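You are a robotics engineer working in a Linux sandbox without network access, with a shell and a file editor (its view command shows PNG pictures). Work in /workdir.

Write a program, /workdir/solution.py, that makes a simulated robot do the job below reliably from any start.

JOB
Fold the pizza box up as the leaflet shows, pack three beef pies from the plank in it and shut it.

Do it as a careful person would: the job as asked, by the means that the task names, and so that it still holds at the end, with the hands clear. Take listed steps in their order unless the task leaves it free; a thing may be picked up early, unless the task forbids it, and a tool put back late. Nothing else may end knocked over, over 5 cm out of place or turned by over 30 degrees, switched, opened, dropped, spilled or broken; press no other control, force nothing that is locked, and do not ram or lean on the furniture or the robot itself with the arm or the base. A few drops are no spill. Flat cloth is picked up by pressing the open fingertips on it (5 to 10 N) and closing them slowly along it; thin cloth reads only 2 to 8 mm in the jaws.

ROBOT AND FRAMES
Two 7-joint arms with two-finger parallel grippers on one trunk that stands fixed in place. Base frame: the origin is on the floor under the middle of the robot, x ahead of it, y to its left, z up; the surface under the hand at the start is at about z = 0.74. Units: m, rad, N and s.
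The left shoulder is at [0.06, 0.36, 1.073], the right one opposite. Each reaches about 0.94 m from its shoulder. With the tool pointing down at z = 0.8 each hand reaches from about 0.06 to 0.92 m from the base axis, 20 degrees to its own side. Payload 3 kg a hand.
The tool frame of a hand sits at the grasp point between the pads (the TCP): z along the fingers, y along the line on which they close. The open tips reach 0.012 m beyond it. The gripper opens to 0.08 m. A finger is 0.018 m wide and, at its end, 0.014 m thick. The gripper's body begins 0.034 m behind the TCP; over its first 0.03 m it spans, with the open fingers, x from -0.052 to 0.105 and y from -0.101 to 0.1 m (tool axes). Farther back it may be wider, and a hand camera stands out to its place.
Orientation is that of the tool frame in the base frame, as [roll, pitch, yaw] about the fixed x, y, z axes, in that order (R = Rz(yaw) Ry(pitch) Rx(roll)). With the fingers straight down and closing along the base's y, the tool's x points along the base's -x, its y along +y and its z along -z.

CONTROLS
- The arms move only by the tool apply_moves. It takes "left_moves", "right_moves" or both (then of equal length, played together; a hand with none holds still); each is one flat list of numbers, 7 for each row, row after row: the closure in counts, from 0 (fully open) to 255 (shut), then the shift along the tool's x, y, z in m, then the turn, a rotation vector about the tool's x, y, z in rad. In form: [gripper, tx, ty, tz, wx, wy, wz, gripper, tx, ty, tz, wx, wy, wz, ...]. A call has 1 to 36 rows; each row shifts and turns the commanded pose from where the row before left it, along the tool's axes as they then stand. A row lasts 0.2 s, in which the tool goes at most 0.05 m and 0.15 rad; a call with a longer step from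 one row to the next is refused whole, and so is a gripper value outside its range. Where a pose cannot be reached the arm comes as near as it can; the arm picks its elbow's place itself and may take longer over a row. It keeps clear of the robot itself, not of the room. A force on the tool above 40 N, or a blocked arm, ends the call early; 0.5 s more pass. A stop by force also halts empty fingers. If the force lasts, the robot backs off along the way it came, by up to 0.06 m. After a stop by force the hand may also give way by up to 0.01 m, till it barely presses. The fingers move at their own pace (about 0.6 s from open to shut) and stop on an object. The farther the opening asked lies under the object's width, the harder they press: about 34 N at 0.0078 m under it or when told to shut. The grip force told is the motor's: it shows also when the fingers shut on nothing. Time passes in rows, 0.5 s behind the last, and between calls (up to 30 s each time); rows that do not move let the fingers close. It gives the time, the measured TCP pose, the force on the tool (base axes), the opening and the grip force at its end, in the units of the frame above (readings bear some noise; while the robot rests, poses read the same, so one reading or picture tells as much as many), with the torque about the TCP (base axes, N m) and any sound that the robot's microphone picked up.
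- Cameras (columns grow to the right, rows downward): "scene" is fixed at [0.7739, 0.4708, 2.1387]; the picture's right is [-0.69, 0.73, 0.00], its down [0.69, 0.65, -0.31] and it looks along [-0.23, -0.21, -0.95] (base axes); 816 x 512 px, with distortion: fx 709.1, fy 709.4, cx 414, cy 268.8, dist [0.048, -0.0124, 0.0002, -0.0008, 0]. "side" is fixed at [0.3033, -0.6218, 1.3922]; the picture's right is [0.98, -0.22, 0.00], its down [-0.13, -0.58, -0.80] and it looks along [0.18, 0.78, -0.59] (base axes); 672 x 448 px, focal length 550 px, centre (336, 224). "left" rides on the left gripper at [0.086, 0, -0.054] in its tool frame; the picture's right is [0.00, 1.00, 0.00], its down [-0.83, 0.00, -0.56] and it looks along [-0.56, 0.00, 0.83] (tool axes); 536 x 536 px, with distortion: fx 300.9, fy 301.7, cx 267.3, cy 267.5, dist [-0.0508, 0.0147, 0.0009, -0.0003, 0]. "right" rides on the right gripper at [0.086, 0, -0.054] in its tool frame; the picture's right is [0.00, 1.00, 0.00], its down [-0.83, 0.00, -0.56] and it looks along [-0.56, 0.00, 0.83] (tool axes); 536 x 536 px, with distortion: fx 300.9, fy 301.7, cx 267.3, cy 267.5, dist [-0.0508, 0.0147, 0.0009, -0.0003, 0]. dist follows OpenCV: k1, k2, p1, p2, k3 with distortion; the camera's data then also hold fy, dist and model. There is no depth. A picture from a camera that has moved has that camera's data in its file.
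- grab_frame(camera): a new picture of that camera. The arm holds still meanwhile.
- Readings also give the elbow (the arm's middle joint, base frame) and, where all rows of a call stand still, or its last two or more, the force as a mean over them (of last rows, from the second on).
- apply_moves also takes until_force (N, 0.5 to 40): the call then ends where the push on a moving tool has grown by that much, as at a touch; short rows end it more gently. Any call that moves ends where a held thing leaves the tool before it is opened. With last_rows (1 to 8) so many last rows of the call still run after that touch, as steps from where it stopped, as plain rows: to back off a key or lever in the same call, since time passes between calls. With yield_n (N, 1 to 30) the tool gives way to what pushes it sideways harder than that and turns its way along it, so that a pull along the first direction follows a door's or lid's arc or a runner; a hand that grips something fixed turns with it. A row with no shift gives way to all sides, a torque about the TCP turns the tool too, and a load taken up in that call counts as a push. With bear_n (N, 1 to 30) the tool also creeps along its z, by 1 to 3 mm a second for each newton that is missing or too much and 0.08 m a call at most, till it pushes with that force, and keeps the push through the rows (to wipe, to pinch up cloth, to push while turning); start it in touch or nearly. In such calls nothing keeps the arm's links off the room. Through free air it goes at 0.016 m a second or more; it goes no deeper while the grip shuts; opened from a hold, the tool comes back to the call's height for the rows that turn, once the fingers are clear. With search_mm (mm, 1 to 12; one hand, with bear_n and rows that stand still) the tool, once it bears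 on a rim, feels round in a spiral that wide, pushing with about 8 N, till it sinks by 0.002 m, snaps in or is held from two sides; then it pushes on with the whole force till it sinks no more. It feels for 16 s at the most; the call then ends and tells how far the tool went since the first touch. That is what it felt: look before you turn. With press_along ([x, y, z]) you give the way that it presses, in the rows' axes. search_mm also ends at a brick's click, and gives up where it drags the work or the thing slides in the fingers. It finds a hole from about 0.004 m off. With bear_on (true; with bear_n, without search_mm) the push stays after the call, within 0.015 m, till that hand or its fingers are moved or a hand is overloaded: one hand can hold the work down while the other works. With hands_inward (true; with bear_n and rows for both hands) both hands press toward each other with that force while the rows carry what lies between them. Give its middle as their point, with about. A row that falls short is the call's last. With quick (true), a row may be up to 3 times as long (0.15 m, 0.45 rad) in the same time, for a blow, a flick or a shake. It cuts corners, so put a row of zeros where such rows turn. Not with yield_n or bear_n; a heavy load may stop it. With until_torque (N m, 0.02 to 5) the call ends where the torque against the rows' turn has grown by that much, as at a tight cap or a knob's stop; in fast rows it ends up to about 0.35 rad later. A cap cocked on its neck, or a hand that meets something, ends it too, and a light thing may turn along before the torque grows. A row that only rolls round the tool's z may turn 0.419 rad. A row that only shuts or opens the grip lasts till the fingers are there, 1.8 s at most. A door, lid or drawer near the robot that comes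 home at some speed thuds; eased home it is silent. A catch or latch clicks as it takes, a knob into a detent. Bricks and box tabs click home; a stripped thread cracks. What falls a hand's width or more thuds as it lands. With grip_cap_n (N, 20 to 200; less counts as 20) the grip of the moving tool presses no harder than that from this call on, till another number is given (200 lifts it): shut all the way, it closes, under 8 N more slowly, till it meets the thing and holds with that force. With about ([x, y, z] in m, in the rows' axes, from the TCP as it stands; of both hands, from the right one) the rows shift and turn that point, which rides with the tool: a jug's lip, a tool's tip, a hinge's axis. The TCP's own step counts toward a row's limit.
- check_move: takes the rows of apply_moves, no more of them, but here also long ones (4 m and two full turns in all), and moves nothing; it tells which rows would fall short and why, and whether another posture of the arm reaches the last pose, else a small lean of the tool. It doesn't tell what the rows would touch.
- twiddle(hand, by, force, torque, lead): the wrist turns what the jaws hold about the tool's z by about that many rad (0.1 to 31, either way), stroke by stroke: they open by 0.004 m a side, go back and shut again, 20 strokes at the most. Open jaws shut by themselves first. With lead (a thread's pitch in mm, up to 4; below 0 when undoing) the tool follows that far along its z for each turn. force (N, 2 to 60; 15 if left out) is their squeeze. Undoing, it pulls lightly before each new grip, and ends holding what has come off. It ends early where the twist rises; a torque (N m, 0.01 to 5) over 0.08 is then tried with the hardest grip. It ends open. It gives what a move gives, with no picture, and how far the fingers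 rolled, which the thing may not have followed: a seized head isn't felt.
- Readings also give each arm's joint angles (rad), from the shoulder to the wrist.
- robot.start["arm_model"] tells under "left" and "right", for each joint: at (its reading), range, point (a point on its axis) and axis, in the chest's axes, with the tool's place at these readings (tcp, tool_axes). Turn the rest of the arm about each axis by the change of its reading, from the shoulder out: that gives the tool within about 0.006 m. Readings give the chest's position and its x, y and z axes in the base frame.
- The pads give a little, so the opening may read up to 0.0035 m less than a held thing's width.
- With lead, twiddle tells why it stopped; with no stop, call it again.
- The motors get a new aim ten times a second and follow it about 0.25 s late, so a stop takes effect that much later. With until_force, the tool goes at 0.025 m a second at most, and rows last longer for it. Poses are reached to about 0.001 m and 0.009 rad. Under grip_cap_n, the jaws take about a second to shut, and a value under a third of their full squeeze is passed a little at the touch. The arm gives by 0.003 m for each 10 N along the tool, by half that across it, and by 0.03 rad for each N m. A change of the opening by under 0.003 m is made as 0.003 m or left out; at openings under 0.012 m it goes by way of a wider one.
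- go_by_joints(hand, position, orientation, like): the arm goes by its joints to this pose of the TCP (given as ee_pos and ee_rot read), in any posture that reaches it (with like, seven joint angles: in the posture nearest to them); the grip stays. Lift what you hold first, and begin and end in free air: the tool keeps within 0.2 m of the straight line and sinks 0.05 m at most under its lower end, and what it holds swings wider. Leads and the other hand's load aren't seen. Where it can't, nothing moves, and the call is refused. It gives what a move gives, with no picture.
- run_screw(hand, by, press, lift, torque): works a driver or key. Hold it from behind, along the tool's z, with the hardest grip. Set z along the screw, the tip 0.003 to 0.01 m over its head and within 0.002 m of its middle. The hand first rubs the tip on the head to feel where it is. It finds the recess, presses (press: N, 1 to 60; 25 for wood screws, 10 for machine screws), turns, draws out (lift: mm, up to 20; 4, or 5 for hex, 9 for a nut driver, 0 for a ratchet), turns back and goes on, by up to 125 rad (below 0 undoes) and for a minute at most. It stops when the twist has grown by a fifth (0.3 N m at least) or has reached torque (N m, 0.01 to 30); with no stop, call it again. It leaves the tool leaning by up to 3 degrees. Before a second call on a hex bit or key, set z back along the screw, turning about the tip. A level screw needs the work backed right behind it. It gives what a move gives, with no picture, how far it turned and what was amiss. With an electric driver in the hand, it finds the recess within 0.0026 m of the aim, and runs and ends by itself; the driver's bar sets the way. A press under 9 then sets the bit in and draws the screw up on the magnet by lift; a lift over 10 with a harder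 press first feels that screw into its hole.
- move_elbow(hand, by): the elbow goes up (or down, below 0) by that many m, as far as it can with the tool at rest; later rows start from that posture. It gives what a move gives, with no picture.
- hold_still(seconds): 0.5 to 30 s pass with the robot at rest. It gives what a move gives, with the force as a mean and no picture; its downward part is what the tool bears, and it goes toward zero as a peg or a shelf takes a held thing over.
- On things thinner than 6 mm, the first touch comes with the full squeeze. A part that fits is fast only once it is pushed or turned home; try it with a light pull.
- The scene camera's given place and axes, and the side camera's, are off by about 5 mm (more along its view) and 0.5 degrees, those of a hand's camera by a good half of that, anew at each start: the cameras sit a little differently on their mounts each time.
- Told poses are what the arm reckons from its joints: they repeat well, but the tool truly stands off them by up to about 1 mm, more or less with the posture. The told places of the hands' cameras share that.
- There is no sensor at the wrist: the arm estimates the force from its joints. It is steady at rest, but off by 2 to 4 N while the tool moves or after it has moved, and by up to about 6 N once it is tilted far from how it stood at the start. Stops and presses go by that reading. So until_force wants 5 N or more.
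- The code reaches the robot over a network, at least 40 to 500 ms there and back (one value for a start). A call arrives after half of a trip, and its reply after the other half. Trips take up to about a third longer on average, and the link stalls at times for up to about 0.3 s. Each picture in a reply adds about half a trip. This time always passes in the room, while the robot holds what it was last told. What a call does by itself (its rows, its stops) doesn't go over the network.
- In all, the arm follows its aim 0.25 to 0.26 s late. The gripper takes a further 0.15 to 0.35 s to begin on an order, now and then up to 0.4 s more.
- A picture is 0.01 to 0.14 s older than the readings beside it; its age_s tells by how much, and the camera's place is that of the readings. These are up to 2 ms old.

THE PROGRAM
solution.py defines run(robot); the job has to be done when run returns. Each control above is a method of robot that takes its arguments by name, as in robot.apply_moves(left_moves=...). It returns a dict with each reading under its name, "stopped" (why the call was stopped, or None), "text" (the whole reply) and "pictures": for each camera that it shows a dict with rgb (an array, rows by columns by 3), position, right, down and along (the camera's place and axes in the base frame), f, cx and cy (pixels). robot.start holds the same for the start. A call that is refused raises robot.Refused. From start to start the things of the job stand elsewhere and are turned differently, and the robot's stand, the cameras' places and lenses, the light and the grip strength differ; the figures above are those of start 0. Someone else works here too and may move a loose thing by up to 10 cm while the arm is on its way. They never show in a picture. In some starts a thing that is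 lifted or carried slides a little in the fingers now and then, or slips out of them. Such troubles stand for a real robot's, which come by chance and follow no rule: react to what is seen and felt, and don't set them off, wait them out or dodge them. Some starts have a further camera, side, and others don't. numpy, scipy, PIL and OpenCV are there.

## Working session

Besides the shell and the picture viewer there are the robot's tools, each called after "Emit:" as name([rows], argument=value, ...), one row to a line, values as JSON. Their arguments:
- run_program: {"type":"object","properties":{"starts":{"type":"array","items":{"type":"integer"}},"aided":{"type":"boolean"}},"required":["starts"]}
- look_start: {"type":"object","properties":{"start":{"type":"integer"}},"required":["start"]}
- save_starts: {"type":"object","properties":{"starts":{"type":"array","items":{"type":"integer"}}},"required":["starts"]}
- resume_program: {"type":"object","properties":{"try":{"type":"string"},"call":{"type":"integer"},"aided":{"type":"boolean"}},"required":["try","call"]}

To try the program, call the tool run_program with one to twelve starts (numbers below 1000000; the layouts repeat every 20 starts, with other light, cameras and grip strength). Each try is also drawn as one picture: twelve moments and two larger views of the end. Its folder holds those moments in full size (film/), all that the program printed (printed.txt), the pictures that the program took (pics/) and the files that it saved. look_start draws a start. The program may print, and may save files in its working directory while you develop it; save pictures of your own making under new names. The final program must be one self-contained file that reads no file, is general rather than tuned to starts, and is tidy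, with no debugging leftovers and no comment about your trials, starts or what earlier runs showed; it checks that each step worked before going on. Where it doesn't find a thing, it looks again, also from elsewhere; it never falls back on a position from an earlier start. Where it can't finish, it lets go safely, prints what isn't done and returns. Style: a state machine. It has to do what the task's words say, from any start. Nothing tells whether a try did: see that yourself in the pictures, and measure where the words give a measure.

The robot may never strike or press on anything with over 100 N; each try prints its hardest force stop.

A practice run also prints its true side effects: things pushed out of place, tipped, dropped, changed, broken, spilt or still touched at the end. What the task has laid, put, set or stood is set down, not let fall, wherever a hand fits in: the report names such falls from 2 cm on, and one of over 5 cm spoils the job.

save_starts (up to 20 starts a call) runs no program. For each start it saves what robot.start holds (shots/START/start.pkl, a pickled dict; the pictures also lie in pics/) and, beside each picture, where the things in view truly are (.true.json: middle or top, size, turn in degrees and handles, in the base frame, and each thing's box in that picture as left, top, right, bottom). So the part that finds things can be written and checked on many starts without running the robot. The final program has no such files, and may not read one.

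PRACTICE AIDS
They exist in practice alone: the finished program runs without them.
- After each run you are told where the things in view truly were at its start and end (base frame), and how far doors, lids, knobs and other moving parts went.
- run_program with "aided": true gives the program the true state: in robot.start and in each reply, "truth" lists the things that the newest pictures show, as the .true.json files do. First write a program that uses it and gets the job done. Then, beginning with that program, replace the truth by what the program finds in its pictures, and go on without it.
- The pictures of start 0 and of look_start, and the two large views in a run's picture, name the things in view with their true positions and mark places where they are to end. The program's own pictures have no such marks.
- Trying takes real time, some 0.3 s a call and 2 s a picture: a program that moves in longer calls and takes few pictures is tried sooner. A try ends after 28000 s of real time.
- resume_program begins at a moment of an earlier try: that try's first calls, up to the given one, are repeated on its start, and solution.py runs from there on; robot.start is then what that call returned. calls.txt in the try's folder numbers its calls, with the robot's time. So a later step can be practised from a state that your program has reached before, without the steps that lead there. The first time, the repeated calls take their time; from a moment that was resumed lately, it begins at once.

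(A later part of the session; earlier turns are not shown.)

```bash
cd /workdir; wc -l src/*.py; ls /tmp/src_ctx13_start; cat src/e_fold.py
```

```text
   79 src/a_head.py
  182 src/b_arms.py
  135 src/c_model.py
  142 src/d_eyes.py
  467 src/e_fold.py
  351 src/f_job.py
  106 src/x_truth.py
 1462 total
a_head.py
b_arms.py
c_model.py
d_eyes.py
e_fold.py
f_job.py
x_truth.py
class Crease:
    """A crease that lies on the table, with a flap of the given depth beyond it."""

    def __init__(self, hinge, outward, depth):
        self.hinge, self.outward, self.depth = vec(*hinge, 0), vec(*outward, 0), depth

    def tool(self, yaw, lean_out=0):
        return tool(yaw, lean_out * self.outward[:2])

    def finger(self, out, height, axes):
        """The waypoint that puts the fingers' lower edge, on the side that faces the crease, at this spot."""
        edge = vec(-FINGER_HALF * np.sign((axes.T @ self.outward)[0]), 0, TIP)
        return self.hinge + out * self.outward + height * UP - axes @ edge, axes

    def push_spot(self, angle, lead, below_rim=11):
        """Where that edge pushes the flap when it stands at `angle`; `lead` is how far it aims into the card."""
        s, c, half = sin(angle), cos(angle), CARD / 2
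        if angle < 90:
            drop = np.interp(angle, (20, 60), (8, below_rim))
            return self.depth * c + half * s - lead, max(2.0, half + self.depth * s - half * c - drop)
        reach = self.depth - below_rim
        return reach * c + (half - lead) * s, half + reach * s - (half - lead) * c


def lid_point(back, lid, along, off=0.0):
    """The point `along` the lid from its hinge and `off` its middle plane, inward, at these two crease angles."""
    def way(angle):
        return vec(0, -cos(angle), sin(angle))
    return vec(0, -WALL_HINGE, CARD / 2) + WALL_HEIGHT * way(back) + along * way(back + lid) + off * way(back + lid + 90)


def inner_wall_point(front, top, inner, along):
    """(v, z) of a point on the inner wall's outer face."""
    def way(angle):
        return vec(cos(angle), sin(angle))
    heading = front + top + inner
    return (vec(WALL_HINGE, CARD / 2) + WALL_HEIGHT * way(front) + TOP_WIDTH * way(front + top)
            + along * way(heading) + CARD / 2 * way(heading - 90))


class Folder:
    """The hand movements that fold the card. Creases spring back by about half, so most are bent too far."""

    SKIM = 0.8      # height of a fingertip that is to catch the edge of flat card

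    def __init__(self, arms):
        self.arms = arms

    def slide(self, goal):
        """Cage two opposite corners of the flat card between the fingertips and slide it to `goal`."""
        arms, here = self.arms, self.arms.frame
        side, yaw = (1, 53) if here.heading > -12 else (-1, 127)
        corner = Crease((-70.5 * side, -FLAP_HINGE - FLAP_DEPTH), (-0.6 * side, -0.8), 0)

        def cage(clear, height, frame=here):
            poses = {'left': (vec(side * (97.5 + 0.7 * clear), 166.5 + 0.7 * clear, TIP + height), tool(0), 0),
                     'right': corner.finger(clear - 13, height, corner.tool(yaw, -14)) + (36,)}
            return {hand: (here.from_base(frame.to_base(place)), here.axes.T @ frame.axes @ axes, opening)
                    for hand, (place, axes, opening) in poses.items()}

        def through(*poses):
            return {hand: [pose[hand] for pose in poses] for hand in HANDS}

        arms.fly(through(cage(10, 100), cage(10, 9), cage(10, 4), cage(10, 4)))
        arms.move(through(cage(10, 0.5), cage(10, 0.5)), step=1)
        if max(arms.give(hand)[2] for hand in HANDS) > 1.8:
            raise Trouble('a finger came down on the card')
        arms.move(through(cage(10, 1.6), cage(4, 1.6), cage(0, 1.6)))
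        travel = max(np.linalg.norm(cage(0, 0, goal)[hand][0] - cage(0, 0)[hand][0]) for hand in HANDS)
        try:
            for share in np.r_[np.arange(12, travel, 36) / travel, 1]:
                arms.trust_heights()
                frame = Frame(*(here.origin + share * (goal.origin - here.origin))[:2],
                              here.heading + share * (goal.heading - here.heading))
                arms.move(cage(0, 1.6, frame), step=6)
        finally:
            free = {hand: arms.aimed(hand)[0] + cage(10, 0.5, frame)[hand][0] - cage(0, 0, frame)[hand][0] for hand in HANDS}
            arms.fly({hand: [(place,), (place,), (place + 8 * UP,), (place + 50 * UP,)] for hand, place in free.items()})
        arms.frame = goal

    def lift_edge(self, hand, crease, yaw, top, bite=6.0):
        """Start a fold with one hand: press the finger against the card's edge and lift it by friction."""
        arms, depth, axes = self.arms, crease.depth, crease.tool(yaw, -4)

        def through(spots):
            return {hand: [crease.finger(out, height + level[hand], axes) for out, height in spots]}

        level = arms.feel_table({hand: crease.finger(depth + 5, 0, axes) + (20,)})
        arms.move(through([(depth + 5, self.SKIM + 0.4)] * 2 + [
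            (depth - inward, self.SKIM + rise) for inward, rise in ((-1, 0), (1, 0), (3, 0), (bite - 1, .5), (bite, 2.5))]))
        radius = depth - bite
        arms.move(through([(radius * cos(a), self.SKIM + radius * sin(a)) for a in np.linspace(7, top, 9)]
                          + [(depth * cos(top), depth * sin(top)),
                             (depth * cos(top - 15) + 3, depth * sin(top - 15)), (depth + 7, 13)]))

    def pinch_up(self, crease):
        """Start a fold to one side: one finger bears on the card, the other closes on its edge and is tipped up."""
        arms, sag = self.arms, 2.0      # by which the load on one finger turns the hand back

        def span(angle, width, squeeze=0, clear=0, height=-10):
            edge = crease.depth * sin(angle) + 1
            tilt = np.degrees(np.arcsin((edge - CARD) / (width + FINGER_THICK)))
            out = crease.depth * cos(angle) + angle / 12 + clear        # the flap lags a little
            middle = vec(out, edge + height) - width / 2 * vec(cos(tilt), sin(tilt))
            place = crease.hinge + middle[0] * crease.outward + middle[1] * UP - crease.tool(90, -tilt) @ (0, 0, TIP)
            return place, crease.tool(90, -tilt - sag), width - squeeze

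        arms.fly({'left': (vec(0, crease.hinge[1] + 260, 170), tool(-45)), 'right': span(0, 80, clear=5, height=120)})
        arms.fly({'right': [span(0, 80, clear=5, height=height) for height in (10, 4)]})
        arms.move({'right': [span(0, 80, clear=5)] * 2}, step=2.5)
        if abs(arms.give('right')[2] - 9.5) > 3:
            raise Trouble('the fingertips did not come down astride the crease')
        sag = np.degrees((arms.aimed('right')[1] - arms.frame.axes.T @ arms.measured('right')[1])[:, 2] @ crease.outward)
        arms.move({'right': [span(0, 76, clear=1)] * 2 + [span(0, 75, 5, 1)] * 4
                   + [span(angle, 75 - 3 * (angle // 10), 5, 1) for angle in range(2, 59, 2)]})
        arms.move({'right': [span(*spot) for spot in ((52, 60), (44, 63), (36, 66), (28, 69), (24, 74, 0, 4), (24, 74, 0, 4),
                                                      (24, 74, 0, 4, -3), (24, 80, 0, 8, 5))]})
        arms.rise('right')

    @staticmethod
    def bend_way(crease, start, top, lead, axes_at, count=None):
        angles = np.linspace(start, top, count or int((top - start) / 8) + 2)
        return [crease.finger(*crease.push_spot(a, np.interp(a, (start, start + 14), (min(1, lead), lead))), axes_at(a))
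                for a in angles]

    @staticmethod
    def release_way(crease, top, axes_at):
        rest = 0.6 * top - 4
        angles = np.arange(top, rest - 25, -15)
        way = [crease.finger(*crease.push_spot(a, -3), axes_at(a)) for a in angles]
        return way + [(way[-1][0] + 6 * crease.outward,)]

    def fold_sides(self, angle):
        """Bend both side walls far over at once; pushing at the same height, the hands back each other."""
        arms, top, sign = self.arms, 136, {'left': 1, 'right': -1}
        creases = {hand: Crease((s * SIDE_HINGE, 0), (s, 0), SIDE_DEPTH) for hand, s in sign.items()}
        stands = {hand: min(75, angle[SIDE[s] + ' side']) for hand, s in sign.items()}
        self.line_up(sign, 0)

        def axes_at(hand, a):
            return creases[hand].tool(0, np.interp(a, (80, 125), (0, 25 if hand == 'left' else 16)))

        arms.fly({hand: crease.finger(SIDE_DEPTH + 7, crease.push_spot(stands[hand], 0)[1], tool(0)) + (40,)
                  for hand, crease in creases.items()})
        self.bend_pair(creases, stands, top, 3, axes_at)
        arms.wait(7)
        arms.fly({hand: self.release_way(crease, top, partial(axes_at, hand)) for hand, crease in creases.items()})
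        self.fall_out()

    def bend_pair(self, creases, stands, top, lead, axes_at):
        """Bend two facing flaps to `top` at one pace, and make sure on the way that each finger has its flap."""
        arms, midway = self.arms, np.clip(max(stands.values()) + 10, 55, top - 3)
        arms.move({hand: self.bend_way(crease, stands[hand], midway, lead, partial(axes_at, hand), 7)
                   for hand, crease in creases.items()})
        if sum(arms.give(hand) @ crease.outward for hand, crease in creases.items()) < 1.5:
            raise Trouble('a flap has not come up')
        arms.move({hand: [crease.finger(*crease.push_spot(a, lead), axes_at(hand, a))
                          for a in np.linspace(midway, top, int((top - midway) / 6) + 2)[1:]]
                   for hand, crease in creases.items()})

    def line_up(self, sign, v, height=120):
        """Bring one hand behind the other, each over its side of the card."""
        self.arms.fly({hand: [(vec(side * out, v + shift * (1 if hand == 'left' else -1), z), tool(0))
                              for out, shift, z in ((90, 130, height + 40), (140, 70, height + 20), (150, 20, height))]
                       for hand, side in sign.items()})

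    def in_line(self):
        left, right = (self.arms.aimed(hand)[0] for hand in HANDS)
        return abs(left[1] - right[1]) < 160 < abs(left[0] - right[0])

    def fall_out(self, height=110):
        """Draw the hands back from the card, lift them and bring them side by side again."""
        places = {hand: self.arms.aimed(hand)[0] for hand in HANDS}
        ways = {}
        for hand, (u, v, z) in places.items():
            u = 152 * np.sign(2 * u - sum(place[0] for place in places.values()))
            aside, top = (1 if hand == 'left' else -1), max(height, z + 15)
            ways[hand] = [(vec(u, v, z + 15), tool(0)), (vec(u, v, top),), (vec(u * 0.92, v + 70 * aside, top + 20),),
                          (vec(u * 0.5, min(v + 130 * aside, 150), top + 30),)]
        self.arms.fly(ways)
        self.arms.lift_elbows()

    def fold_ears(self, end, sides):
        """Sweep the ears at one end inward, far over, while the other hand holds the card down at the other end.

        The finger rises with the ear, which hangs on a leaning wall; held low, the ear would snag on the floor.
        """
        arms, top = self.arms, 160
        hand, holder = ('left', 'right') if end > 0 else ('right', 'left')
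        arms.fly({hand: (vec(0, end * 190, 140), tool(0), 0), holder: (vec(0, -end * 175, 140), tool(end * 90), 80)})
        arms.press(holder, 0, -end * 175, tool(end * 90), 80, 9)
        for side in sides:
            axes = tool(0, (6 * side, 0))
            hinge = vec(side * 93, end * EAR_HINGE, 16) - axes @ (0, 0, TIP)

            def spot(angle, clear=0):
                along = vec(-side * sin(angle), end * cos(angle), 0)
                normal = vec(side * cos(angle), end * sin(angle), 0)
                radius = np.interp(angle, (0, 20, 45, 70, 90, 115, 150), (56, 58, 54, 48, 46, 46, 44))
                beside = CARD / 2 + 9 * abs(normal[0]) + 16 * abs(normal[1]) + clear
                return hinge + radius * along + beside * normal + 8 * sin(angle) * UP

            arms.fly({hand: [(vec(*spot(0, 16)[:2], 90), axes), (spot(0, 16),)]})
            arms.move({hand: [(spot(a),) for a in np.linspace(0, top, 16)]})
            arms.wait(4)
            arms.fly({hand: [(spot(a),) for a in np.linspace(top, 70, 6)] + [(vec(*spot(70)[:2], 90),)]})
        arms.fly({hand: (vec(0, end * 190, 120), tool(0))})
        arms.rise(holder)

    def raise_front(self, angle):
        """Curl the front panels up, from their free edge inward."""
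        arms = self.arms
        arms.fly({'left': (vec(0, 210, 140), tool(-90), 20), 'right': (vec(0, -90, 140), tool(0), 20)})
        arms.press('right', 0, -72, tool(0, (8, 0)), 20, 9)
        wall = Crease((0, WALL_HINGE), (0, 1), 86)
        inner = Crease((0, WALL_HINGE + WALL_HEIGHT + TOP_WIDTH), (0, 1), INNER_DEPTH)
        axes, start = wall.tool(-90, -4), angle['front'] + angle['top'] + angle['inner']
        if start < 9:
            self.lift_edge('left', Crease((0, 147), (0, 1), 49), -90, 50, bite=5.5)

        def spot(angle):
            return wall.finger(wall.depth * cos(angle), CARD / 2 + wall.depth * sin(angle) - 13, axes)

        arms.fly({'left': [wall.finger(106, 15, axes), wall.finger(102.5, 2.5, axes)]})
        arms.move({'left': self.bend_way(inner, np.clip(start, 12, 30), 55, 3, lambda a: axes)
                   + [spot(a) for a in np.arange(34, 101, 6)]})
        arms.wait(3)
        arms.fly({'left': [spot(a) for a in np.arange(90, 40, -12)] + [(vec(0, 190, 120),)]})
        arms.rise('right')

    def roll_front(self, angle):
        """Roll the inner wall over the front ears, and end with the fingers astride the double wall.

        A fingertip runs over the narrow top strip, for both its creases have to bend alike. The right hand
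        bears on the back ears meanwhile: that holds the box and sets the side walls upright.
        """
        arms = self.arms

        def on_ears(height, opening):
            return vec(0, -EAR_HINGE, height + TIP), tool(90), opening

        def leading(v, height):
            return vec(0, v + FINGER_THICK + 11.5, height + TIP), tool(0), 23

        def trailing(v, height, lean, opening):
            axes = tool(0, (0, lean))
            return vec(0, v, height) - axes @ (0, opening / 2, TIP), axes, opening

        arms.fly({'left': (vec(0, 215, 140), tool(0), 23), 'right': on_ears(125, 80)})
        arms.fly({'right': [on_ears(100, 80), on_ears(54, 80)]})
        arms.move({'right': [on_ears(*spot) for spot in ((47, 80), (44, 74), (41, 68), (38, 62), (34, 62), (31, 62))
                             for _ in range(3)]})
        if arms.give('right')[2] < 4:
            raise Trouble('the holding hand did not come down on the back ears')
        now = vec(angle['front'], angle['top'], angle['inner'])
        if now[1] + now[2] < 72:
            way = [inner_wall_point(*(now + k * vec(90 - now[0], 12, 12)), 12) for k in np.linspace(0, 1, 6)]
            arms.fly({'left': [leading(way[0][0] + 30, 110), leading(way[0][0] + 22, way[0][1] - 3)]})
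            arms.move({'left': [leading(*spot) for spot in way]}, step=6)
            arms.move({'left': [leading(*spot) for spot in ((80, 59), (76, 56), (72, 52), (65, 51), (70, 51), (70, 51))]}, step=2)
            arms.move({'left': [leading(*spot) for spot in ((70, 42), (68, 36), (66, 30), (62, 20), (61, 9))]}, step=3)
        else:       # rolled before and sprung back: the outer finger sets the wall upright, the inner one presses it in
            clear = WALL_HINGE + WALL_HEIGHT * cos(now[0]) + 12
            arms.fly({'left': [trailing(clear, 100, 27, 64), trailing(clear, 33, 27, 64)]})
            arms.move({'left': [trailing(*spot) for spot in (
                (98, 37, 27, 64), (98, 37, 27, 52), (98, 37, 27, 42), (98, 37, 27, 34), (98, 37, 27, 32), (98, 35, 18, 30),
                (98, 32, 9, 28), (98, 28, 0, 26), (98, 20, 0, 24), (98, 9, 0, 23))]}, step=4, swing=3)
        self.set_top_strip()
        arms.rise('right')

    def set_top_strip(self):
        """Bear on the double wall with the palm, the fingers loose: under a lasting load the top strip creeps level."""
        arms = self.arms
        arms.move({'left': [(vec(0, 86.5, height + TIP), tool(0), 23) for height in (9, 9, 1)]}, step=4)
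        for height in (-2, -4, -5.5):
            if arms.force('left') < 25:
                arms.move({'left': (vec(0, 86.5, height + TIP),)}, step=1)
        arms.wait(12)
        arms.move({'left': (vec(0, 86.5, 13 + TIP),)}, step=8)

    def straddle_front(self):
        self.arms.fly({'left': [(vec(0, EAR_HINGE, 120), tool(0), 60), (vec(0, EAR_HINGE - 5, 30),)]})

    def seat_tabs(self, count):
        """Pinch the double wall lightly and press it down with the palm until so many tabs have clicked home."""
        arms, goal = self.arms, self.arms.clicks + count

        def astride(height, opening, lean=0):
            axes = tool(0, (0, lean))
            return vec(0, EAR_HINGE, height) - axes @ (0, 0, TIP), axes, opening

        for again in range(3):
            if arms.clicks >= goal:
                break
            if again:
                arms.move({'left': [astride(13, 8), astride(13, 23), astride(13, 23)]})
                self.set_top_strip()
            # The tabs drag on the floor; rocking the hand lifts the inner wall past it.
            arms.move({'left': [astride(13, 22, -5)] * 2 + [astride(13, 8, -5)] * 5
                       + [astride(13, 8, lean) for lean in (-2, 1, 4, 4, 2, 0, 0)]})
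            for height in (3, -1, -5.5):
                if arms.clicks < goal and arms.width('left') < 13:
                    arms.move({'left': [astride(height, 8)] * 3}, step=5)
            for _ in range(2):
                if arms.clicks < goal and arms.width('left') < 13:
                    arms.wait(3)

    def leave_front(self):
        """Open wide before lifting the hand, or the wall would wedge between the fingers and come along."""
        arms = self.arms
        u, v, z = arms.aimed('left')[0]
        arms.move({'left': [(vec(u, v, max(z, 14 + TIP)), None, opening) for opening in (None, 30, 30, 70, 70, 70)]})
        arms.fly({'left': (vec(u, v, 120),)})

    def drag_tray(self, goal):
        """Take the tray by its double wall and slide it to `goal`."""
        arms = self.arms
        arms.fly({'left': [(vec(0, EAR_HINGE, 120), tool(0), 34), (vec(0, EAR_HINGE, 70),)]})
        arms.move({'left': (vec(0, EAR_HINGE, 36),)}, step=8)
        arms.grip('left', 4)
        if not 6 < arms.width('left') < 13:
            raise Trouble('the front wall is not between the fingers')
        arms.frame = goal
        try:
            arms.move({'left': (vec(0, EAR_HINGE, 36), tool(0))}, step=8, swing=1.5)
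        finally:
            arms.grip('left', 34)
        arms.rise('left', 120)

    def hold_lid(self):
        self.arms.fly({'left': (vec(0, -120, 150), tool(-90), 80), 'right': (vec(0, -380, 140), tool(90), 20)})
        self.arms.press('left', 0, -180, tool(-90, (0, 6)), 80, 9)

    def fold_wings(self, stands):
        """Fold the wings just upright: their spring against the side walls is what keeps the lid shut.

        One finger's pad pushes, while the other finger stays clear over the lid. The wing's edge clings to the pad,
        so the pad rises with it.
        """
        arms, top = self.arms, 94
        self.hold_lid()
        for side, start in stands.items():
            axes = tool(90, (4 * side, -18))

            def pad(angle, lead, above=0):
                drop = np.interp(angle, (45, 80), (min(8, WING_DEPTH * sin(start) - 5), 9))
                out = WING_DEPTH * cos(angle) + CARD / 2 * sin(angle) - lead
                edge = vec(side * (WING_HINGE + out), -292, WING_DEPTH * sin(angle) - drop + above)
                return edge - axes @ (0, -side * 40, TIP), axes, 80

            arms.fly({'right': [pad(start, -9, 55), pad(start, -9)]})
            arms.move({'right': [pad(start, -3), pad(start, 1)] + [pad(a, 3) for a in np.linspace(start + 2, top, 16)]})
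            arms.fly({'right': [pad(a, -4) for a in np.linspace(top, 35, 5)] + [pad(25, -9, 50)]})
        arms.fly({'right': (vec(0, -380, 120), tool(90))})
        arms.rise('left', 140)

    def fold_flap(self, start):
        """Bend the flap right over, so that it rests a little past upright and slips in behind the front wall."""
        arms, top = self.arms, 168
        crease = Crease((0, -FLAP_HINGE), (0, -1), FLAP_DEPTH)
        self.hold_lid()
        if start < 10:
            self.lift_edge('right', crease, 90, 48)
            start = 16
        axes = crease.tool(90, 6)
        out, height = crease.push_spot(start, 1)
        arms.fly({'right': [crease.finger(FLAP_DEPTH + 6, height + 1, axes), crease.finger(out + 3, height, axes)]})
        arms.move({'right': self.bend_way(crease, start, top, 3, lambda a: axes)})
        arms.wait(6)
        arms.fly({'right': self.release_way(crease, top, lambda a: axes)})
        arms.rise('right', 120)
        arms.rise('left', 140)

    def hold_tray(self):
        """Bear on the tray near its front, with the wrist well clear of where the lid will swing."""
        axes = tool(-90, (0, 11))
        self.arms.fly({'left': [(vec(0, 46, 150), tool(-90), 80), (vec(0, 46, 90), axes)]})
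        self.arms.lift_elbows(15)
        self.arms.press('left', 0, 46, axes, 80, 6, hover=80)

    def start_lid(self, flap):
        """Take the lid by its flap and lift it until it no longer falls back flat."""
        arms, top = self.arms, 52

        def pinch(angle, flex=0.0):
            heading = angle + min(flap, 100) - flex
            return lid_point(angle, 0, LID_LENGTH) + 24 * vec(0, -cos(heading), sin(heading)), tool(0, (0, heading - 90))

        arms.fly({'right': (vec(0, -322, 120), tool(0), 36)})
        self.hold_tray()
        arms.fly({'right': [(pinch(0)[0] + (0, 5, 45), pinch(0)[1]), pinch(0)]})
        arms.grip('right', 0)
        if not 1 < arms.width('right') < 6:
            raise Trouble('the flap is not between the fingers')
        arms.move({'right': [pinch(a, min(a / 2, 8)) for a in np.linspace(3, top, 13)]})
        arms.wait(3)
        arms.move({'right': [pinch(a, 8 * (a - 24) / (top - 24)) for a in np.linspace(top, 24, 6)]})
        arms.grip('right', 36)
        place, axes = arms.aimed('right')
        arms.fly({'right': [(place - 45 * axes[:, 2],), (vec(0, -320, 190), tool(0))]})
        arms.rise('left', 140)

    def raise_lid(self, start):
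        """Push the lid up from behind until the back wall stands."""
        arms, lean, top = self.arms, 20, 92
        axes = tool(90, (0, -lean))

        def behind(angle, clear=0.0):
            inset = np.interp(angle, (10, 45), (11, 22))
            on_face = angle < 90 - lean
            bend = np.interp(angle, (20, 40), (0, 8)) + max(0, angle - 90)
            touch = lid_point(min(angle, 90), bend, LID_LENGTH - (0 if on_face else inset), -CARD / 2)
            return touch - (0, clear, 0) - axes @ (-FINGER_HALF, 0, TIP - (inset if on_face else 0)), axes, 0

        first = behind(start - 1, 14)[0]
        arms.fly({'right': (vec(0, first[1] - 30, first[2] + 110), axes, 0)})
        self.hold_tray()
        arms.fly({'right': [(first + (0, -20, 0),), (first,)]})
        arms.move({'right': [behind(a) for a in np.linspace(start, top, 20)]})
        arms.wait(6)
        arms.fly({'right': [behind(a, 4) for a in np.linspace(top, 40, 7)]})
        arms.fly({'right': [(arms.aimed('right')[0] + (0, -50, 20),), (vec(0, -340, 270), tool(30))]})
        arms.rise('left', 140)

    def shut_lid(self, angle):
        """Hold both wings in with one corner of a fingertip each, and swing the lid down between the side walls.

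        The tray is drawn forward all the way: its drag on the table is what sets the back wall upright.
        """
        arms, along, off, end = self.arms, 150, 24, 166
        sign = {'left': -1, 'right': 1}
        back, start = angle['back'], angle['back'] + angle['lid']
        wings = {hand: min(85, angle[SIDE[s] + ' wing']) for hand, s in sign.items()}
        held = {hand: 83 - 0.4 * min(25, wing - min(wings.values())) for hand, wing in wings.items()}
        first = min(start, 80)      # lower down, a wing may lie outside its wall

        def beside(hand, out, slope, wing=90, above=0.0):
            side, axes = sign[hand], tool(15 * sign[hand], (14 * sign[hand], 0))
            corner = axes @ (side * FINGER_HALF, FINGER_THICK, TIP)
            wall = np.interp(slope, (40, 80, 100, 115, 125), (34, 66, 78, 86, 90))
            wall = back if slope == start else max(wall, min(back, slope))
            drag = np.interp(slope, (max(60, first), 130, end), (0, 42, 50)) * (slope != start)
            point = lid_point(wall, slope - wall, along, off - WING_DEPTH * (1 - sin(wing)))
            return point + (side * out, drag, above) - corner, axes, 0

        def rim(wing):
            return WING_HINGE + CARD / 2 + WING_DEPTH * cos(wing)

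        self.line_up(sign, beside('left', 0, start)[0][1], 240)
        arms.fly({hand: [beside(hand, 138, start, above=60), beside(hand, rim(wing) + 8, start, wing)]
                  for hand, wing in wings.items()})
        arms.move({hand: [beside(hand, rim(w) - 3 - 3 * k / 8, start, w) for k, w in enumerate(np.linspace(wing, 90, 9))]
                   + [beside(hand, held[hand], start)] for hand, wing in wings.items()})
        if sum(arms.give(hand)[0] * side for hand, side in sign.items()) < 1.5:
            raise Trouble('the fingers do not hold both wings')
        arms.move({hand: [beside(hand, held[hand], s) for s in np.linspace(first, end, 37)[1:]] for hand in HANDS}, step=20)
        arms.move({hand: [beside(hand, out, end) for out in (86, 90, 96, 104, 115)] for hand in HANDS})
        self.fall_out(130)

    def press_lid(self):
        arms = self.arms
        arms.fly({'left': [(vec(0, 60, 170), tool(0), 40), (vec(0, 60, 115),)]})
        arms.move({'left': (vec(0, 60, 59.5),)}, step=4)
        arms.wait(4)
        arms.rise('left', 150)
```

```bash
cd /workdir; cat src/a_head.py src/b_arms.py
```

```text
"""Fold a pizza box as its leaflet shows, pack three pies in it and shut it.

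Lengths are in mm and angles in degrees. The box frame has its origin on the table under the middle of the
box's floor, u across the box (away from the robot), v toward the front wall and z up.
"""
import re
from functools import partial

import cv2
import numpy as np
from scipy.spatial.transform import Rotation

HANDS = ('left', 'right')
SHOULDER = {'left': (60.0, 360.0), 'right': (60.0, -360.0)}
TABLE_Z = 740.0
UP = np.array([0.0, 0.0, 1.0])
TIP = 12.0              # the fingertips reach this far beyond the TCP
FINGER_HALF = 9.0       # half the width of a finger
FINGER_THICK = 14.0

CARD = 3.0
SIDE_HINGE, SIDE_DEPTH = 91.5, 47.5
EAR_HINGE = 93.2
WALL_HINGE, WALL_HEIGHT = 96.5, 48.3
TOP_WIDTH, INNER_DEPTH = 6.7, 45.0
LID_LENGTH = 183.2
WING_HINGE, WING_DEPTH = 87.1, 38.0
FLAP_DEPTH = 37.5
FLAP_HINGE = WALL_HINGE + WALL_HEIGHT + LID_LENGTH
PIE_RADIUS, PIE_HEIGHT, PLANK = 28.0, 28.0, 12.0
SIDE = {1: 'far', -1: 'near'}
END = {1: 'front', -1: 'back'}


def vec(*values):
    return np.array(values, float)


def sin(angle):
    return np.sin(np.radians(angle))


def cos(angle):
    return np.cos(np.radians(angle))


def turn(rotation_vector):
    """The matrix of a rotation vector given in degrees."""
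    return Rotation.from_rotvec(np.radians(rotation_vector)).as_matrix()


def tool(yaw, lean=(0, 0)):
    """Fingers down. At yaw 0 the camera is on the robot's side; the wrist leans toward (u, v) by `lean`."""
    return turn((-lean[1], lean[0], 0)) @ turn((0, 0, yaw)) @ np.diag([-1.0, 1.0, -1.0])


class Trouble(Exception):
    """A step could not go on as planned."""


class OutOfReach(Trouble):
    """An arm came only near its aim."""


class Frame:
    """A place and heading on the table."""

    def __init__(self, x=0.0, y=0.0, heading=0.0):
        self.origin = vec(x, y, TABLE_Z)
        self.heading = heading
        self.axes = turn((0, 0, heading))

    def to_base(self, points):
        return np.asarray(points, float) @ self.axes.T + self.origin

    def from_base(self, points):
        return (np.asarray(points, float) - self.origin) @ self.axes


class Arms:
    """Moves the hands through waypoints (place, orientation, opening) given in a frame on the table.

    A waypoint may leave out its last entries or hold None: these stay as they are.
    """

    def __init__(self, robot):
        self.robot = robot
        self.reply = robot.start
        self.frame = Frame()
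        self.clicks = 0
        self.aim = {hand: self.measured(hand) for hand in HANDS}
        self.opening = {hand: min(80.0, self.width(hand)) for hand in HANDS}
        self.trail = {hand: [] for hand in HANDS}       # the poses passed since the hand was last in free air

    def measured(self, hand):
        return (1000 * vec(*self.reply[hand + '_ee_pos']),
                Rotation.from_euler('xyz', self.reply[hand + '_ee_rot']).as_matrix())

    def place(self, hand):
        return self.frame.from_base(self.measured(hand)[0])

    def aimed(self, hand):
        place, axes = self.aim[hand]
        return self.frame.from_base(place), self.frame.axes.T @ axes

    def yaw(self, hand):
        axes = self.aimed(hand)[1]
        return np.degrees(np.arctan2(-axes[0, 1], axes[1, 1]))

    def give(self, hand):
        """How far the hand is pushed off its aim."""
        return self.place(hand) - self.aimed(hand)[0]

    def force(self, hand):
        return np.linalg.norm(self.reply[hand + '_contact_force'])

    def width(self, hand):
        return 1000 * self.reply[hand + '_grip_width']

    def grip_force(self, hand):
        return self.reply[hand + '_gripper_force']

    def _take(self, reply):
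        self.reply = reply
        heard = [line for line in reply['text'].splitlines() if 'heard' in line]
        self.clicks += sum(line.count('click') for line in heard)

    def _filled(self, hand, way):
        (place, axes), opening, full = self.aim[hand], self.opening[hand], []
        for point in [way] if isinstance(way, tuple) else way:
            p, r, w = point + (None,) * (3 - len(point))
            place = place if p is None else self.frame.to_base(p)
            axes = axes if r is None else self.frame.axes @ r
            opening = opening if w is None else w
            full.append((place, axes, opening))
        return full

    def move(self, ways, step=40.0, swing=7.5):
        """Play the hands' ways together, in rows of at most `step` mm and `swing` degrees."""
        ways = {hand: self._filled(hand, way) for hand, way in ways.items()}
        poses = {hand: [self.aim[hand] + (self.opening[hand],)] for hand in ways}
        for index in range(max(map(len, ways.values()))):
            legs = {}
            for hand, way in ways.items():
                (p0, r0, _), (p1, r1, opening) = poses[hand][-1], way[min(index, len(way) - 1)]
                legs[hand] = p0, r0, p1 - p0, Rotation.from_matrix(r0.T @ r1).as_rotvec(degrees=True), opening
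            size = max(max(np.linalg.norm(leg[2]) / step, np.linalg.norm(leg[3]) / swing) for leg in legs.values())
            count = max(1, int(np.ceil(size - 1e-6)))
            for hand, (p0, r0, shift, spin, opening) in legs.items():
                poses[hand] += [(p0 + shift * k / count, r0 @ turn(spin * k / count), opening)
                                for k in range(1, count + 1)]
        for first in range(0, len(next(iter(poses.values()))) - 1, 36):
            self._play({hand: chain[first:first + 37] for hand, chain in poses.items()})

    def _play(self, chains):
        rows = {}
        for hand, chain in chains.items():
            rows[hand + '_moves'] = [
                float(value) for (p0, r0, _), (p1, r1, opening) in zip(chain, chain[1:])
                for value in (round(255 * (1 - opening / 80)), *(r0.T @ (p1 - p0) / 1000),
                              *Rotation.from_matrix(r0.T @ r1).as_rotvec())]
        self._take(self.robot.apply_moves(**rows))
        why = self.reply['stopped'] or ('out of reach' if 'out of reach' in self.reply['text'] else None)
        for hand, chain in chains.items():
            self.aim[hand] = self.measured(hand) if why else chain[-1][:2]
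            reached = np.argmin([np.linalg.norm(pose[0] - self.aim[hand][0]) for pose in chain]) if why else len(chain) - 1
            self.opening[hand] = chain[reached][2]
            self.trail[hand] += chain[:reached]
        if why and 'left the tool' not in why:
            raise Trouble(why) if self.reply['stopped'] else OutOfReach(why)
        if why and len(chain) > 2:      # a light touch sets this stop off too; the eyes tell what is held
            row = min(max(2, int(re.search(r'row (\d+)', why + ' row 2').group(1))), len(chain) - 1)
            self.move({hand: self._waypoints(chain[row:]) for hand, chain in chains.items()})

    def _waypoints(self, poses):
        return [(self.frame.from_base(place), self.frame.axes.T @ axes, opening) for place, axes, opening in poses]

    def fly(self, ways, **pace):
        """Move through free air, and reckon on from where the hands arrive."""
        try:
            self.move(ways, **pace)
        finally:
            for hand in ways:
                self.trail[hand] = []
        for hand in ways:
            place, axes = self.measured(hand)
            astray = Rotation.from_matrix(axes.T @ self.aim[hand][1]).magnitude() > 0.015
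            self.aim[hand] = place, axes if astray else self.aim[hand][1]

    def trust_heights(self):
        for hand, (place, axes) in self.aim.items():
            self.aim[hand] = vec(*place[:2], self.measured(hand)[0][2]), axes

    def back_out(self, distance=15):
        """Retrace the last bit of the hands' ways, to take the load off."""
        ways = {}
        for hand, trail in self.trail.items():
            far = [i for i, pose in enumerate(trail) if np.linalg.norm(pose[0] - self.aim[hand][0]) > distance]
            way = trail[far[-1] if far else 0:][::-1]
            if way:
                ways[hand] = self._waypoints(way)
        if ways:
            self.fly(ways)

    def grip(self, hand, opening):
        self.move({hand: [(None, None, opening)] * 4})

    def wait(self, seconds):
        self._take(self.robot.hold_still(seconds=seconds))

    def elbow_aside(self, hand):
        reach = self.measured(hand)[0][:2] - SHOULDER[hand]
        elbow = 1000 * vec(*self.reply[hand + '_elbow'][:2]) - SHOULDER[hand]
        return abs(reach[0] * elbow[1] - reach[1] * elbow[0]) / np.linalg.norm(reach)

    def lift_elbows(self, limit=40):
        """Bring back elbows that have swung aside, where they could meet the room."""
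        for hand in HANDS:
            if self.elbow_aside(hand) > limit:
                self._take(self.robot.move_elbow(hand=hand, by=0.3))
                self.aim[hand] = self.measured(hand)

    def untwist(self, hand):
        """High in free air, take out of the arm the twist that builds up as it moves and would swing the elbow."""
        if abs(self.reply[hand + '_joint angles'][2]) < 0.3 or self.place(hand)[2] < 180:
            return
        place = self.measured(hand)[0]
        mirror, reach = (-1 if hand == 'left' else 1), place[:2] - SHOULDER[hand]
        bearing, yaw = np.arctan2(reach[1], reach[0]), np.radians(self.yaw(hand) + self.frame.heading)
        try:
            self._take(self.robot.go_by_joints(
                hand=hand, position=list(place / 1000), orientation=self.reply[hand + '_ee_rot'],
                like=[mirror * bearing, 0, 0, 2.3, 0, 0.9, mirror * (bearing - yaw)]))
        except self.robot.Refused:
            return
        self.aim[hand] = self.measured(hand)

    def press(self, hand, u, v, axes, opening, depth, hover=110):
        """Set the fingertips on flat card and aim `depth` below it."""
        corners = [(x, y, TIP) for x in (-FINGER_HALF, FINGER_HALF)
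                   for y in (-opening / 2 - FINGER_THICK, opening / 2 + FINGER_THICK)]
        touch = CARD - min((axes @ corner)[2] for corner in corners)
        self.fly({hand: [(vec(u, v, hover), axes, opening), (vec(u, v, touch + 8),), (vec(u, v, touch + 3),)]})
        self.move({hand: (vec(u, v, touch - depth),)}, step=2.5)
        if abs(self.give(hand)[2] - depth) > 3.5:
            raise Trouble('the fingertips did not come down on flat card')

    def feel_table(self, poses):
        """Touch the table at waypoints that are reckoned to lie on it; tells how much higher each hand finds it."""
        self.fly({hand: [(place + height * UP, *rest) for height in (70, 8, 3, 3)] for hand, (place, *rest) in poses.items()})
        self.move({hand: [(pose[0] - 2.5 * UP,)] * 2 for hand, pose in poses.items()}, step=1)
        level = {hand: self.give(hand)[2] - 2.5 for hand in poses}
        if max(level.values()) > 1.8:
            raise Trouble('a finger did not come down on the bare table')
        return {hand: height if height > -1.6 else 0.0 for hand, height in level.items()}     # else beyond its edge

    def rise(self, hand, height=110):
        place, _ = self.aimed(hand)
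        self.fly({hand: [(place + 6 * UP,), (place + 14 * UP,), (vec(*place[:2], max(height, place[2] + 14)),)]})
```

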